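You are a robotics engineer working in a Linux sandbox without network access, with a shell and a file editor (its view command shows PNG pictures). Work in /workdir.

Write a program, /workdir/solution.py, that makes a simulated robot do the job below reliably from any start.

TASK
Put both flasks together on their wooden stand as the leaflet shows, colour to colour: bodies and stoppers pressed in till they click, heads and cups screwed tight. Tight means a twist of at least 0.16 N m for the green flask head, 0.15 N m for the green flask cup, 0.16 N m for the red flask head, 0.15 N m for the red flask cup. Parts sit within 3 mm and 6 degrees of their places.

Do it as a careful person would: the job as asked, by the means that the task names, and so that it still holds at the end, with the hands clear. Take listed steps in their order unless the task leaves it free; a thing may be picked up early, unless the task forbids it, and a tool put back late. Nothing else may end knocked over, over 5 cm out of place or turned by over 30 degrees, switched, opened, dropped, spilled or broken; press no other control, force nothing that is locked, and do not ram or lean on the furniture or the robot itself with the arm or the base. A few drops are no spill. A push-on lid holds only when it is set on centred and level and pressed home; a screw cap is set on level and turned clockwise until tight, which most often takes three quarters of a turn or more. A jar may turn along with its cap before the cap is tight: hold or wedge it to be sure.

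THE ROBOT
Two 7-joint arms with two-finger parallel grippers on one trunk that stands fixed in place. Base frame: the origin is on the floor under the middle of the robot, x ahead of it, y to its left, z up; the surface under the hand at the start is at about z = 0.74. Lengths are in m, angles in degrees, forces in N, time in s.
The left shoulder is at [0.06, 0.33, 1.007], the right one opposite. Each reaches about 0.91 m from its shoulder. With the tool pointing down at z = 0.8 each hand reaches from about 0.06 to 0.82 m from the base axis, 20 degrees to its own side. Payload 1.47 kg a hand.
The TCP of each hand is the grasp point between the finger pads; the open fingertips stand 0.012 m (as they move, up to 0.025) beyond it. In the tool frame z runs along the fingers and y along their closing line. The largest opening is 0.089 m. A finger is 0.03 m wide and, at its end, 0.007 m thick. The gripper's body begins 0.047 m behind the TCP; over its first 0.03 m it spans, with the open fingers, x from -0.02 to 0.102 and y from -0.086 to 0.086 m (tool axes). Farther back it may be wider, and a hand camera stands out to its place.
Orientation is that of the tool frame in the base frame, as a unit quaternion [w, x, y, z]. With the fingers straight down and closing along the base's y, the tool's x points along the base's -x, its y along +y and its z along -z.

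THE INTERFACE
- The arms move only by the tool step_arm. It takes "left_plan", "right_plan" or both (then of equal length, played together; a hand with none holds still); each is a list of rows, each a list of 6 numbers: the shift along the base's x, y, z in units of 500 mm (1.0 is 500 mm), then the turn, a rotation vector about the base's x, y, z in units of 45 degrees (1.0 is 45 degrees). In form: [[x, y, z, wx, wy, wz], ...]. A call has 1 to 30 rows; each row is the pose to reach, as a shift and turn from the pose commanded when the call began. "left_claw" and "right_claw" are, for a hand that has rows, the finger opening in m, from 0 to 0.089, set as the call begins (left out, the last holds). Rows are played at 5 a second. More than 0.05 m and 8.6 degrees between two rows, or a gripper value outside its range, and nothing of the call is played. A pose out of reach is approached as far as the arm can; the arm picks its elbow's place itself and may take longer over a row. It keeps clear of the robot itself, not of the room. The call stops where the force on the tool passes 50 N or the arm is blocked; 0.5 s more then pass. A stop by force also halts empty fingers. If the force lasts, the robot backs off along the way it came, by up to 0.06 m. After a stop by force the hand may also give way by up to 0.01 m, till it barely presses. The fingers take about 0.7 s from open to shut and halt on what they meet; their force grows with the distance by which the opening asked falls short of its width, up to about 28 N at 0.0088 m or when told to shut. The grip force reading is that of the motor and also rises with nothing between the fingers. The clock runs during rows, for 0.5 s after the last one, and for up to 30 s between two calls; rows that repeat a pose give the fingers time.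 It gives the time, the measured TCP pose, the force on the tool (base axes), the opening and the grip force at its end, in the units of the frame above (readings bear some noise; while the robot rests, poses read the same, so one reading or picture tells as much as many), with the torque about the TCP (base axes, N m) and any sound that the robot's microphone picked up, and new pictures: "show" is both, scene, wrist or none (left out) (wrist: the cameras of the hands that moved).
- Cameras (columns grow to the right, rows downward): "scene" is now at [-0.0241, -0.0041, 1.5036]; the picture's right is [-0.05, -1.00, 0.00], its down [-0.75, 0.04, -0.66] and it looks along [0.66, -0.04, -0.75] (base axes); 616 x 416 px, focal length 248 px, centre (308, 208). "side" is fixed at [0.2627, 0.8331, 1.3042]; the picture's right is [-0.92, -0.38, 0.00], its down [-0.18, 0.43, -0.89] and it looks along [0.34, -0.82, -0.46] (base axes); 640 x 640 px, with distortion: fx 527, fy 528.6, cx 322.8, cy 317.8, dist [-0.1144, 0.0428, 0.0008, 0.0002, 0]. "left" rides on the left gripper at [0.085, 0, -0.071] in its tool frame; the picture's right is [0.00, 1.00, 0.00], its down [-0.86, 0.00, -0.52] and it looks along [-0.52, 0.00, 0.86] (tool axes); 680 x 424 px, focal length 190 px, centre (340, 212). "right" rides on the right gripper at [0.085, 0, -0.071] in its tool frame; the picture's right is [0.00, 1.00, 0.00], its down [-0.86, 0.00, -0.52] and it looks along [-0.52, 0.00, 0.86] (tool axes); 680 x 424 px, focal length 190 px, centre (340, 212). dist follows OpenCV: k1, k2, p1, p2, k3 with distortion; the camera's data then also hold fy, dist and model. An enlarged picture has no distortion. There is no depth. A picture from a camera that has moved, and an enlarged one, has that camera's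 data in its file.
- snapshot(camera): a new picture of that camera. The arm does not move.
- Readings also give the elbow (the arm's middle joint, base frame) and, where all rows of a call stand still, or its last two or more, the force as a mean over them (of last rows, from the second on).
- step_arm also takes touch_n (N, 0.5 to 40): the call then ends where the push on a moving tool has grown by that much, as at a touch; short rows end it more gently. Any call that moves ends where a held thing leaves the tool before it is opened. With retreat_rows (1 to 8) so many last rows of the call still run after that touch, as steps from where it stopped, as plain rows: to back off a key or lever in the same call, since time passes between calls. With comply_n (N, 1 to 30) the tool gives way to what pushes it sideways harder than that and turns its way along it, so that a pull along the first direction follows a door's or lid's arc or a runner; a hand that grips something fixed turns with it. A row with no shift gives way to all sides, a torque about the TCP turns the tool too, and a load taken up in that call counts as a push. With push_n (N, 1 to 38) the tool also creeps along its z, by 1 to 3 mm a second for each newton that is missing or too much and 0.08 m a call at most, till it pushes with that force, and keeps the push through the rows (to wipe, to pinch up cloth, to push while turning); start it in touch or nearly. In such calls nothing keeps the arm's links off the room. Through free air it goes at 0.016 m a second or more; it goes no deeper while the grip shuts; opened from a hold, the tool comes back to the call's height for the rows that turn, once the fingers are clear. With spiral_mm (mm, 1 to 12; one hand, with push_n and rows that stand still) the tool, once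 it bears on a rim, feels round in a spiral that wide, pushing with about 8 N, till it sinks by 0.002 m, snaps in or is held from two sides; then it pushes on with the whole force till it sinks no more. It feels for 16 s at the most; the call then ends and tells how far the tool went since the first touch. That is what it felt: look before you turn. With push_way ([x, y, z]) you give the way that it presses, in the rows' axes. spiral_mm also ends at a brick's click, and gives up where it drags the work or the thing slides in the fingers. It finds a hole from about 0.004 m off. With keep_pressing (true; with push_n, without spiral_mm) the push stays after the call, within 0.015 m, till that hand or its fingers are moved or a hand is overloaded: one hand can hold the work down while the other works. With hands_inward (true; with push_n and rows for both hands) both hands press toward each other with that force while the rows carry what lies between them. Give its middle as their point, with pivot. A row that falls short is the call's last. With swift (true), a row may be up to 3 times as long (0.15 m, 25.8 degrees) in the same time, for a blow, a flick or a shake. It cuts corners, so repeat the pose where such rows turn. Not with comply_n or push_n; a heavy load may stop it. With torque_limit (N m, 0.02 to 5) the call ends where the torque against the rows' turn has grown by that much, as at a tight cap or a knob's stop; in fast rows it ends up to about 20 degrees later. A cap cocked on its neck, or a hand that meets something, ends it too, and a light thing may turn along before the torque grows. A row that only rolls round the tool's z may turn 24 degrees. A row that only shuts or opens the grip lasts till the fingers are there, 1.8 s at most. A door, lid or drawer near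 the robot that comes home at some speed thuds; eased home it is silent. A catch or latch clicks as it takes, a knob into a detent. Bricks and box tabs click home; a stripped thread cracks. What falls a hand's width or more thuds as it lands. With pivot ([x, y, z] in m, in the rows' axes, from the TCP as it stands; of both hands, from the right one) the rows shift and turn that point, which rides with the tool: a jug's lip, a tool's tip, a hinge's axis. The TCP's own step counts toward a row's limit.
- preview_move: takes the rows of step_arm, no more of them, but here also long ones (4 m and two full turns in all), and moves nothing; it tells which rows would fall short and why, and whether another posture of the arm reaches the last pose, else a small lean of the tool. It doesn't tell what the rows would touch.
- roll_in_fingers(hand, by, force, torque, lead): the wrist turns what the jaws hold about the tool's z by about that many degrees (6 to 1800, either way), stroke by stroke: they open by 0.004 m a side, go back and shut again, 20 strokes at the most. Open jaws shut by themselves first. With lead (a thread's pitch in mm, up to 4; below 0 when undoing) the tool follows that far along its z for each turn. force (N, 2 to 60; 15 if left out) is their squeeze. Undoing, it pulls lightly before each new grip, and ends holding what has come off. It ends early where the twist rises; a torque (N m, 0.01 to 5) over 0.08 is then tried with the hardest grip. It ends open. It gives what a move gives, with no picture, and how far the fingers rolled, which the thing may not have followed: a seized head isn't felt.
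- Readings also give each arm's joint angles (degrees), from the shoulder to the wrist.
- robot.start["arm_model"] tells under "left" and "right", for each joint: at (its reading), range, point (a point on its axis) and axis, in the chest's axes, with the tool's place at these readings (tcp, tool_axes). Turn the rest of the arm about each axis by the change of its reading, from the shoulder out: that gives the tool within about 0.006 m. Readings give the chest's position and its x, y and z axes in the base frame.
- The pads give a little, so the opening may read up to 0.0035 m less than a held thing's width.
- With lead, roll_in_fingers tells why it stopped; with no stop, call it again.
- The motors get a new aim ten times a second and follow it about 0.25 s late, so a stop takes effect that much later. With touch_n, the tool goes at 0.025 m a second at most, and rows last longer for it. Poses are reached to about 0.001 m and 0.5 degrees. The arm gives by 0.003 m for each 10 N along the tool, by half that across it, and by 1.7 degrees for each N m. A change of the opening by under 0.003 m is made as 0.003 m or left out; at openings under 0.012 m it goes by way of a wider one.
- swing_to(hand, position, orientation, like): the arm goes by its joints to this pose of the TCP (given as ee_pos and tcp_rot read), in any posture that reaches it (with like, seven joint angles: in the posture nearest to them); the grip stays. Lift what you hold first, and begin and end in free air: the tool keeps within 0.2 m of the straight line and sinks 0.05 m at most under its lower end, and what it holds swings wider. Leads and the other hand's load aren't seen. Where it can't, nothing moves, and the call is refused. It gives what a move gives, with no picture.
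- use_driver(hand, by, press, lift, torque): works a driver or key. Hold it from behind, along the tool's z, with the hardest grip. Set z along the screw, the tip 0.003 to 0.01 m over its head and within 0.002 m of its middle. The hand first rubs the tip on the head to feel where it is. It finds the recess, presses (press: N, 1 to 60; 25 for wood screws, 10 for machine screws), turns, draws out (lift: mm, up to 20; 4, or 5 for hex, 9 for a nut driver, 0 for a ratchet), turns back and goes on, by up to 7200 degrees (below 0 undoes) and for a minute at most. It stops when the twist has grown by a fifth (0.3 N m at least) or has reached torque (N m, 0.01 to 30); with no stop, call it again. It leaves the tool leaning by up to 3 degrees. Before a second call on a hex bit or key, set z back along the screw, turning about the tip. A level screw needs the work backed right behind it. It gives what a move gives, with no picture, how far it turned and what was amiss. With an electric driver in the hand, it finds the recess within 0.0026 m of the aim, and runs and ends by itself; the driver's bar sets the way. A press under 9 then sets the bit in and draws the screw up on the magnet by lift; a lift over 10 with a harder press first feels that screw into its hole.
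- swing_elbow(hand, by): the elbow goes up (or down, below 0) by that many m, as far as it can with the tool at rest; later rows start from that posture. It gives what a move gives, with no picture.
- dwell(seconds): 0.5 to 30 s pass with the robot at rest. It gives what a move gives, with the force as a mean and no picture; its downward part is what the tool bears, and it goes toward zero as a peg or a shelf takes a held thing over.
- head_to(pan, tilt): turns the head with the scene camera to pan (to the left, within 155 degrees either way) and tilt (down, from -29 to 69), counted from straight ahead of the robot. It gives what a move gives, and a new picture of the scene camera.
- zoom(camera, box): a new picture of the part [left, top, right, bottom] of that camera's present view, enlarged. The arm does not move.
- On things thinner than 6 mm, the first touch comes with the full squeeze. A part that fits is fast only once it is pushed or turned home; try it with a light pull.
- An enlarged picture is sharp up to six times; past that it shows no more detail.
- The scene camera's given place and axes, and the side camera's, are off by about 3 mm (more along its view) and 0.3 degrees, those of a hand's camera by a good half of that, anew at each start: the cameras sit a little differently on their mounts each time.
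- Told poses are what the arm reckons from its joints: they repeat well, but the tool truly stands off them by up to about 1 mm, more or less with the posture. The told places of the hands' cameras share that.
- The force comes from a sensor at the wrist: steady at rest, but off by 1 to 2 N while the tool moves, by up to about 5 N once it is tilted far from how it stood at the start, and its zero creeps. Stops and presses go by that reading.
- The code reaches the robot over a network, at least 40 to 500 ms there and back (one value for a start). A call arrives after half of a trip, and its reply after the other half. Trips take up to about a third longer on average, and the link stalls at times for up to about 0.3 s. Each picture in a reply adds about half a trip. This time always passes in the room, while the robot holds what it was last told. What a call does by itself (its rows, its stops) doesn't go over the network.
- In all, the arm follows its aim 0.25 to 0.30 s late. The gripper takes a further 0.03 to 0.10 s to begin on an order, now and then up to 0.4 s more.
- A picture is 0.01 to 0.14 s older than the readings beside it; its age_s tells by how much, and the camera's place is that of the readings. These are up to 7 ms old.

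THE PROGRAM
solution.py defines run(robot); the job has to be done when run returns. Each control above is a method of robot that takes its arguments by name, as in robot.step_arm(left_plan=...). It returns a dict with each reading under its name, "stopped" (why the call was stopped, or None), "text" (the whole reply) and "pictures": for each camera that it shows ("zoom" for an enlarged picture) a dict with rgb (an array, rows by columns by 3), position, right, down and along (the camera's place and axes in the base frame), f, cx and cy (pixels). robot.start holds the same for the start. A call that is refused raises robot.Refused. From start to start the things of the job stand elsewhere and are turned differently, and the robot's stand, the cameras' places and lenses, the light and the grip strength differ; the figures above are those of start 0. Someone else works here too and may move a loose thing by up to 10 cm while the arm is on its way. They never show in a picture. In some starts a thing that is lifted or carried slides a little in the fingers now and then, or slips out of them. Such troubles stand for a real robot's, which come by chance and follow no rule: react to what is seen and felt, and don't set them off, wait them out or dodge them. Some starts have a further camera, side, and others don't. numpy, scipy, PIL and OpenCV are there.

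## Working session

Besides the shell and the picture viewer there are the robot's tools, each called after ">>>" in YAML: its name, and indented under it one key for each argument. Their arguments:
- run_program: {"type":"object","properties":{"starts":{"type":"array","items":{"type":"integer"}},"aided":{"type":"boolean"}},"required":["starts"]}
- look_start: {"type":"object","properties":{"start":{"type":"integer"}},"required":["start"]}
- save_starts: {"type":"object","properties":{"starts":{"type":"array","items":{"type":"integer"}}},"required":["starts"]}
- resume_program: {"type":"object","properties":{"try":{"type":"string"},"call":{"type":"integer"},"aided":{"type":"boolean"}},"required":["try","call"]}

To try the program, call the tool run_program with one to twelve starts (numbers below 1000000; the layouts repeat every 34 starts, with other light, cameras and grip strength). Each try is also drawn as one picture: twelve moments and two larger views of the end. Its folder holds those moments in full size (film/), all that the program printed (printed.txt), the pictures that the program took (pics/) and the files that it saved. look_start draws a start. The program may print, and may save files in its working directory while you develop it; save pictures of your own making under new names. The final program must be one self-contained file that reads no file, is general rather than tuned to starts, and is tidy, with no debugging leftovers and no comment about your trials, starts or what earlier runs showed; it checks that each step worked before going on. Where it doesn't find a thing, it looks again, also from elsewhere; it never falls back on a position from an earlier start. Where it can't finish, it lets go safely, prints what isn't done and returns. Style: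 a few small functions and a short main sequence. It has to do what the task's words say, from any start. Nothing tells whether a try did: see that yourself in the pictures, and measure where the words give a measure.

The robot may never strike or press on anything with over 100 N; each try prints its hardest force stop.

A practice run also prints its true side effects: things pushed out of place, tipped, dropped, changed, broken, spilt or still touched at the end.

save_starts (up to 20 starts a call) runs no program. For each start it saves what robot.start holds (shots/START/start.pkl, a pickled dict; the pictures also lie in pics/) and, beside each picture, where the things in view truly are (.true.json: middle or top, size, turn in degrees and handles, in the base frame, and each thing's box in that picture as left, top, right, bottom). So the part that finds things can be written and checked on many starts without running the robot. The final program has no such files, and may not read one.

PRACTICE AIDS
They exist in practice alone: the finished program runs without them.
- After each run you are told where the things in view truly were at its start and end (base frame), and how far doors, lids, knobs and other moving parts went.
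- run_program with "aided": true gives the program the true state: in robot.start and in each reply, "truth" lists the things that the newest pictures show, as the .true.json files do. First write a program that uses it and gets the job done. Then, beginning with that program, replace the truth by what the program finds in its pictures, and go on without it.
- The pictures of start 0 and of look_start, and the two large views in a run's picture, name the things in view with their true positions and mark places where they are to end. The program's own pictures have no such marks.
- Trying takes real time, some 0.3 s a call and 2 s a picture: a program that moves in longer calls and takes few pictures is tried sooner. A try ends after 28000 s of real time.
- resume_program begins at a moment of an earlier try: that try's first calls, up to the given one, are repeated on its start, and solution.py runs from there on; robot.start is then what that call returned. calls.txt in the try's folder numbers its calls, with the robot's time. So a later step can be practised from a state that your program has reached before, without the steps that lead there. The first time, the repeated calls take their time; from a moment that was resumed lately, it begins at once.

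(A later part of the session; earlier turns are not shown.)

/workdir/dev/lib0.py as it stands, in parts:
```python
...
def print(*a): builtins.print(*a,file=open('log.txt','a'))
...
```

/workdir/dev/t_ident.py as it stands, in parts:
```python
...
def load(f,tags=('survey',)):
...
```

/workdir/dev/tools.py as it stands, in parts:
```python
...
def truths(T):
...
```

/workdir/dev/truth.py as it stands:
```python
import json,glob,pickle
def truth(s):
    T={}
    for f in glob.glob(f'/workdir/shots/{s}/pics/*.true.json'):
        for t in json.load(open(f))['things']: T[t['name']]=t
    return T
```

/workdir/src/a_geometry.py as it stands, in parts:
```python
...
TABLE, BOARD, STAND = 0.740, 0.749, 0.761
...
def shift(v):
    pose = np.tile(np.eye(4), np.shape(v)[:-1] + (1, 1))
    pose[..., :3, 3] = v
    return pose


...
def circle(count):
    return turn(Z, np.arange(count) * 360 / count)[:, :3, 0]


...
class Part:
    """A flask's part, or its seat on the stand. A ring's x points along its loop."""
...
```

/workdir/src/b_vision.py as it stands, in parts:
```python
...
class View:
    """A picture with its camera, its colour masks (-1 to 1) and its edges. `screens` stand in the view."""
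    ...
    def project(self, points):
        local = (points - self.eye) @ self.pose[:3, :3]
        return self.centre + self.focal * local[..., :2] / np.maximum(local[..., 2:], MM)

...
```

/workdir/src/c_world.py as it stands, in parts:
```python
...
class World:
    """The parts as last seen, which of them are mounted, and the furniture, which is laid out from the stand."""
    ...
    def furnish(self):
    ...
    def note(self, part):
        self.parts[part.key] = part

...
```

View /tmp/o.png

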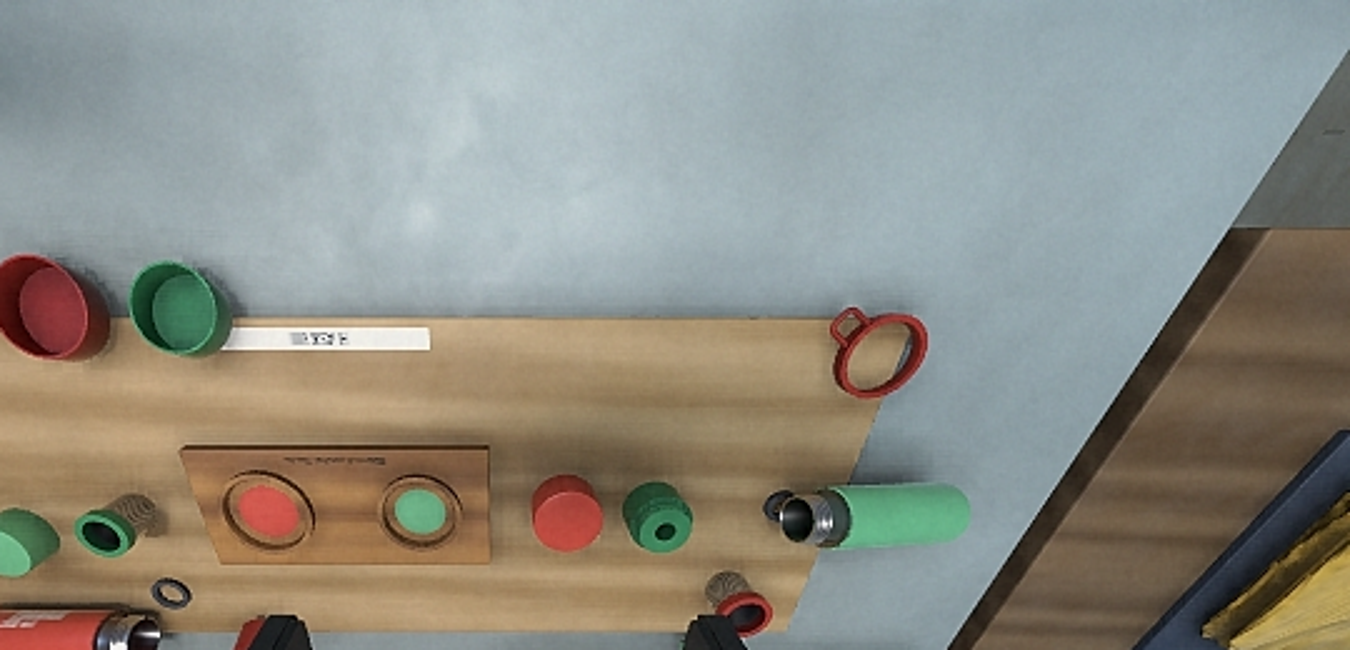

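```bash
cd /workdir; cat > /tmp/r.py <<'E'
import sys; sys.path.insert(0,'/workdir/dev')
from t_plan import *
import json
from PIL import Image
ims=[]
for s in (37,):
  for f in sorted(glob.glob(f'runs/009_start{s}/pics/*.json')):
    if 'true' in f: continue
    m=json.load(open(f)); m['rgb']=np.array(Image.open(f[:-5]+'.png').convert('RGB'))
    if 'cx' not in m: print(m.keys()); break
    v=View(m); c=np.array([.807,.222,.7504]); u=v.project(c)
    if m['f']>400 and (u>30).all() and (u<v.size-30).all():
        w=World(); w.note(Part('green','seat',shift([.653,-.03,STAND]))); w.note(Part('red','seat',shift([.653,-.15,STAND]))); w.furnish()
        im=m['rgb'].copy()
        for dx,z in ((.16,0),(.177,0),(.16+.03*.577,.03)):
            for y in np.arange(0,.47,.01): cv2.circle(im,tuple(v.project(np.array([.653+dx,y,TABLE+z])).astype(int)),1,(255,0,255) if z else (0,0,255),-1)
        ims.append(im); print(f,v.eye*1e3)
cv2.imwrite('/tmp/o.png',cv2.resize(np.hstack(ims[:2]),None,fx=1.2,fy=1.2)[...,::-1])
E
python3 /tmp/r.py
```

```text
runs/009_start37/pics/000_side.json [ -11.8  735.  1147.5]
runs/009_start37/pics/002_zoom.json [ 550.   450.1 1199.7]
runs/009_start37/pics/009_zoom.json [ 550.7  148.8 1199.7]Traceback (most recent call last):
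  File "/tmp/r.py", line 18, in <module>
    cv2.imwrite('/tmp/o.png',cv2.resize(np.hstack(ims[:2]),None,fx=1.2,fy=1.2)[...,::-1])
                                        ~~~~~~~~~^^^^^^^^^
    return _nx.concatenate(arrs, 1, dtype=dtype, casting=casting)
           ~~~~~~~~~~~~~~~^^^^^^^^^^^^^^^^^^^^^^^^^^^^^^^^^^^^^^^
ValueError: all the input array dimensions except for the concatenation axis must match exactly, but along dimension 0, the array at index 0 has size 640 and the array at index 1 has size 424
```

View /tmp/o.png

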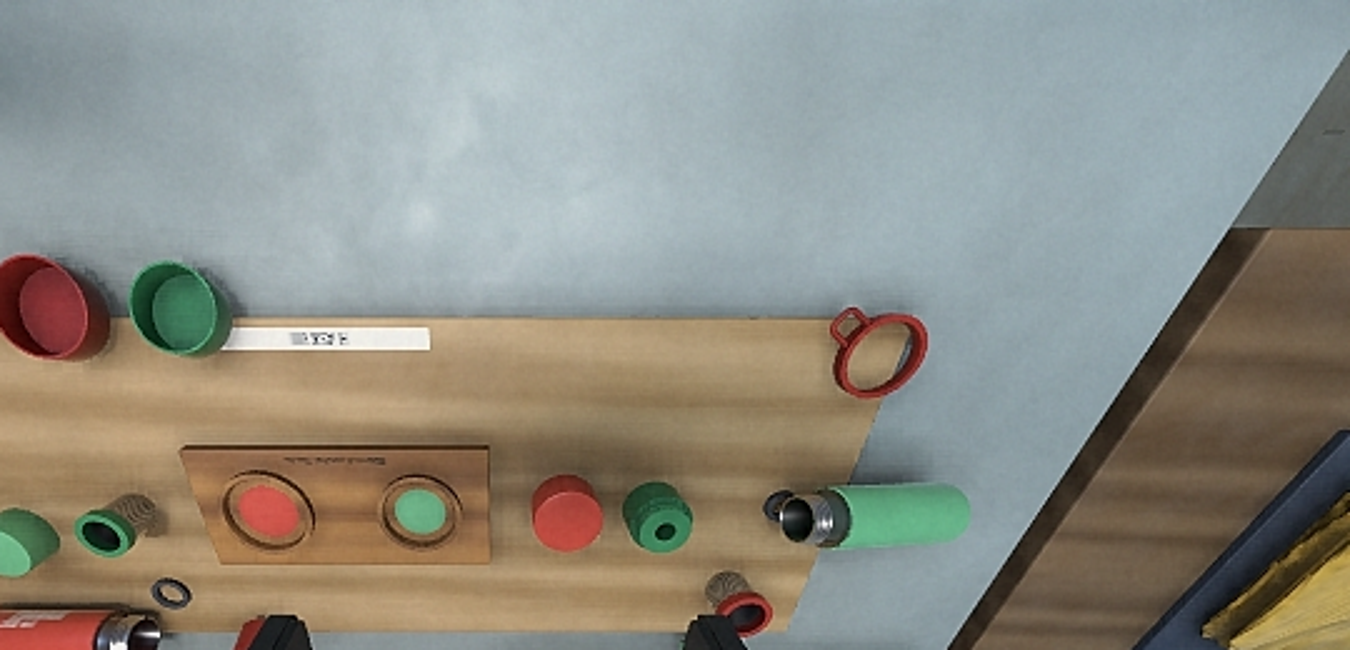

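```bash
cd /workdir; sed -i "s/np.hstack(ims\[:2\])/np.hstack(ims[1:3])/" /tmp/r.py; python3 /tmp/r.py
```

```text
runs/009_start37/pics/000_side.json [ -11.8  735.  1147.5]
runs/009_start37/pics/002_zoom.json [ 550.   450.1 1199.7]
runs/009_start37/pics/009_zoom.json [ 550.7  148.8 1199.7]
```

View /tmp/o.png

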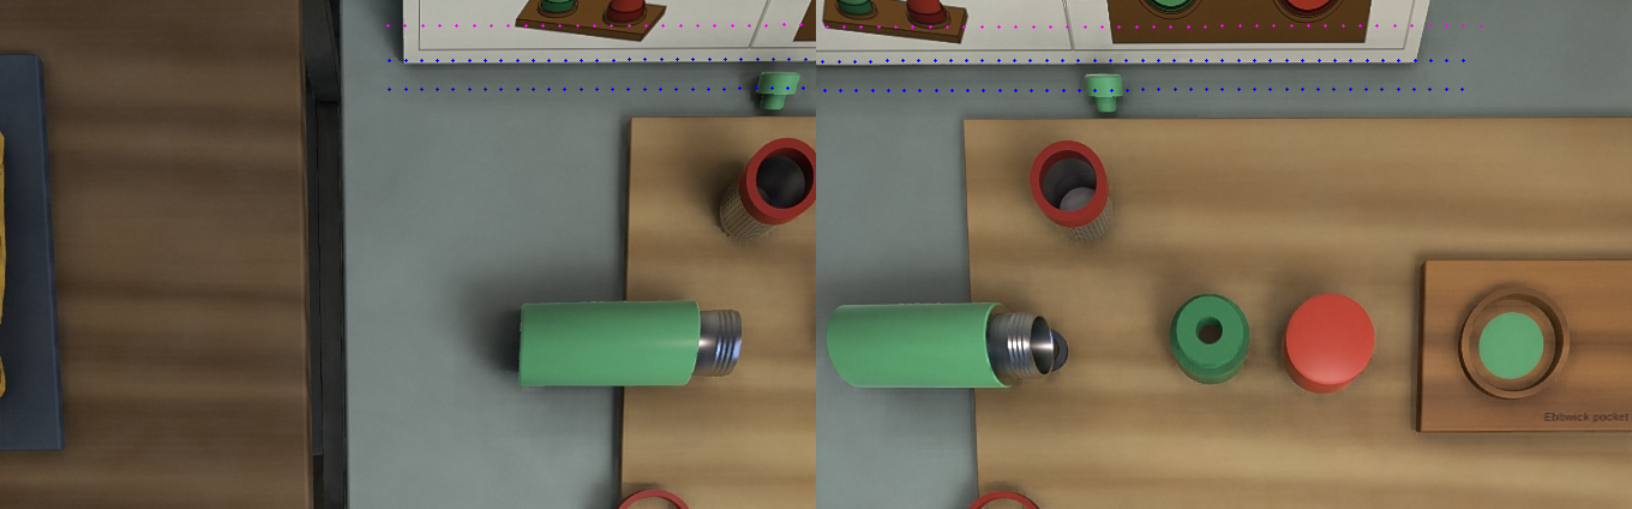

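```bash
cd /workdir; cat > /tmp/r.py <<'E'
import sys; sys.path.insert(0,'/workdir/dev')
from t_plan import *
import json
from PIL import Image
rows=[]
for s in range(34):
    T=truths(truth(s)); c=(T['green','seat'][0]+T['red','seat'][0])/2
    m=json.load(open(f'shots/{s}/pics/000_scene.json')); m['rgb']=np.array(Image.open(f'shots/{s}/pics/000_scene.png').convert('RGB'))
    v=View(m); xs=np.arange(.11,.23,.001); ys=np.arange(0.0,.62,.002)
    P=np.stack(np.broadcast_arrays(c[0]+xs[::-1,None],c[1]+ys[None,::-1],TABLE),-1)
    im=cv2.remap(m['rgb'],v.project(P).astype(np.float32),None,cv2.INTER_CUBIC)
    for x in (.14,.16,.175): im[int((.229-x)*1e3),::8]=(255,0,255)
    cv2.putText(im,str(s),(2,14),0,.5,(255,255,0),1); rows.append(im)
rows+= [0*im]*(35-len(rows))
cv2.imwrite('/tmp/o.png',np.vstack([np.hstack(rows[i:i+5]) for i in range(0,35,5)])[...,::-1])
E
python3 /tmp/r.py
```

```text
(no output)
```

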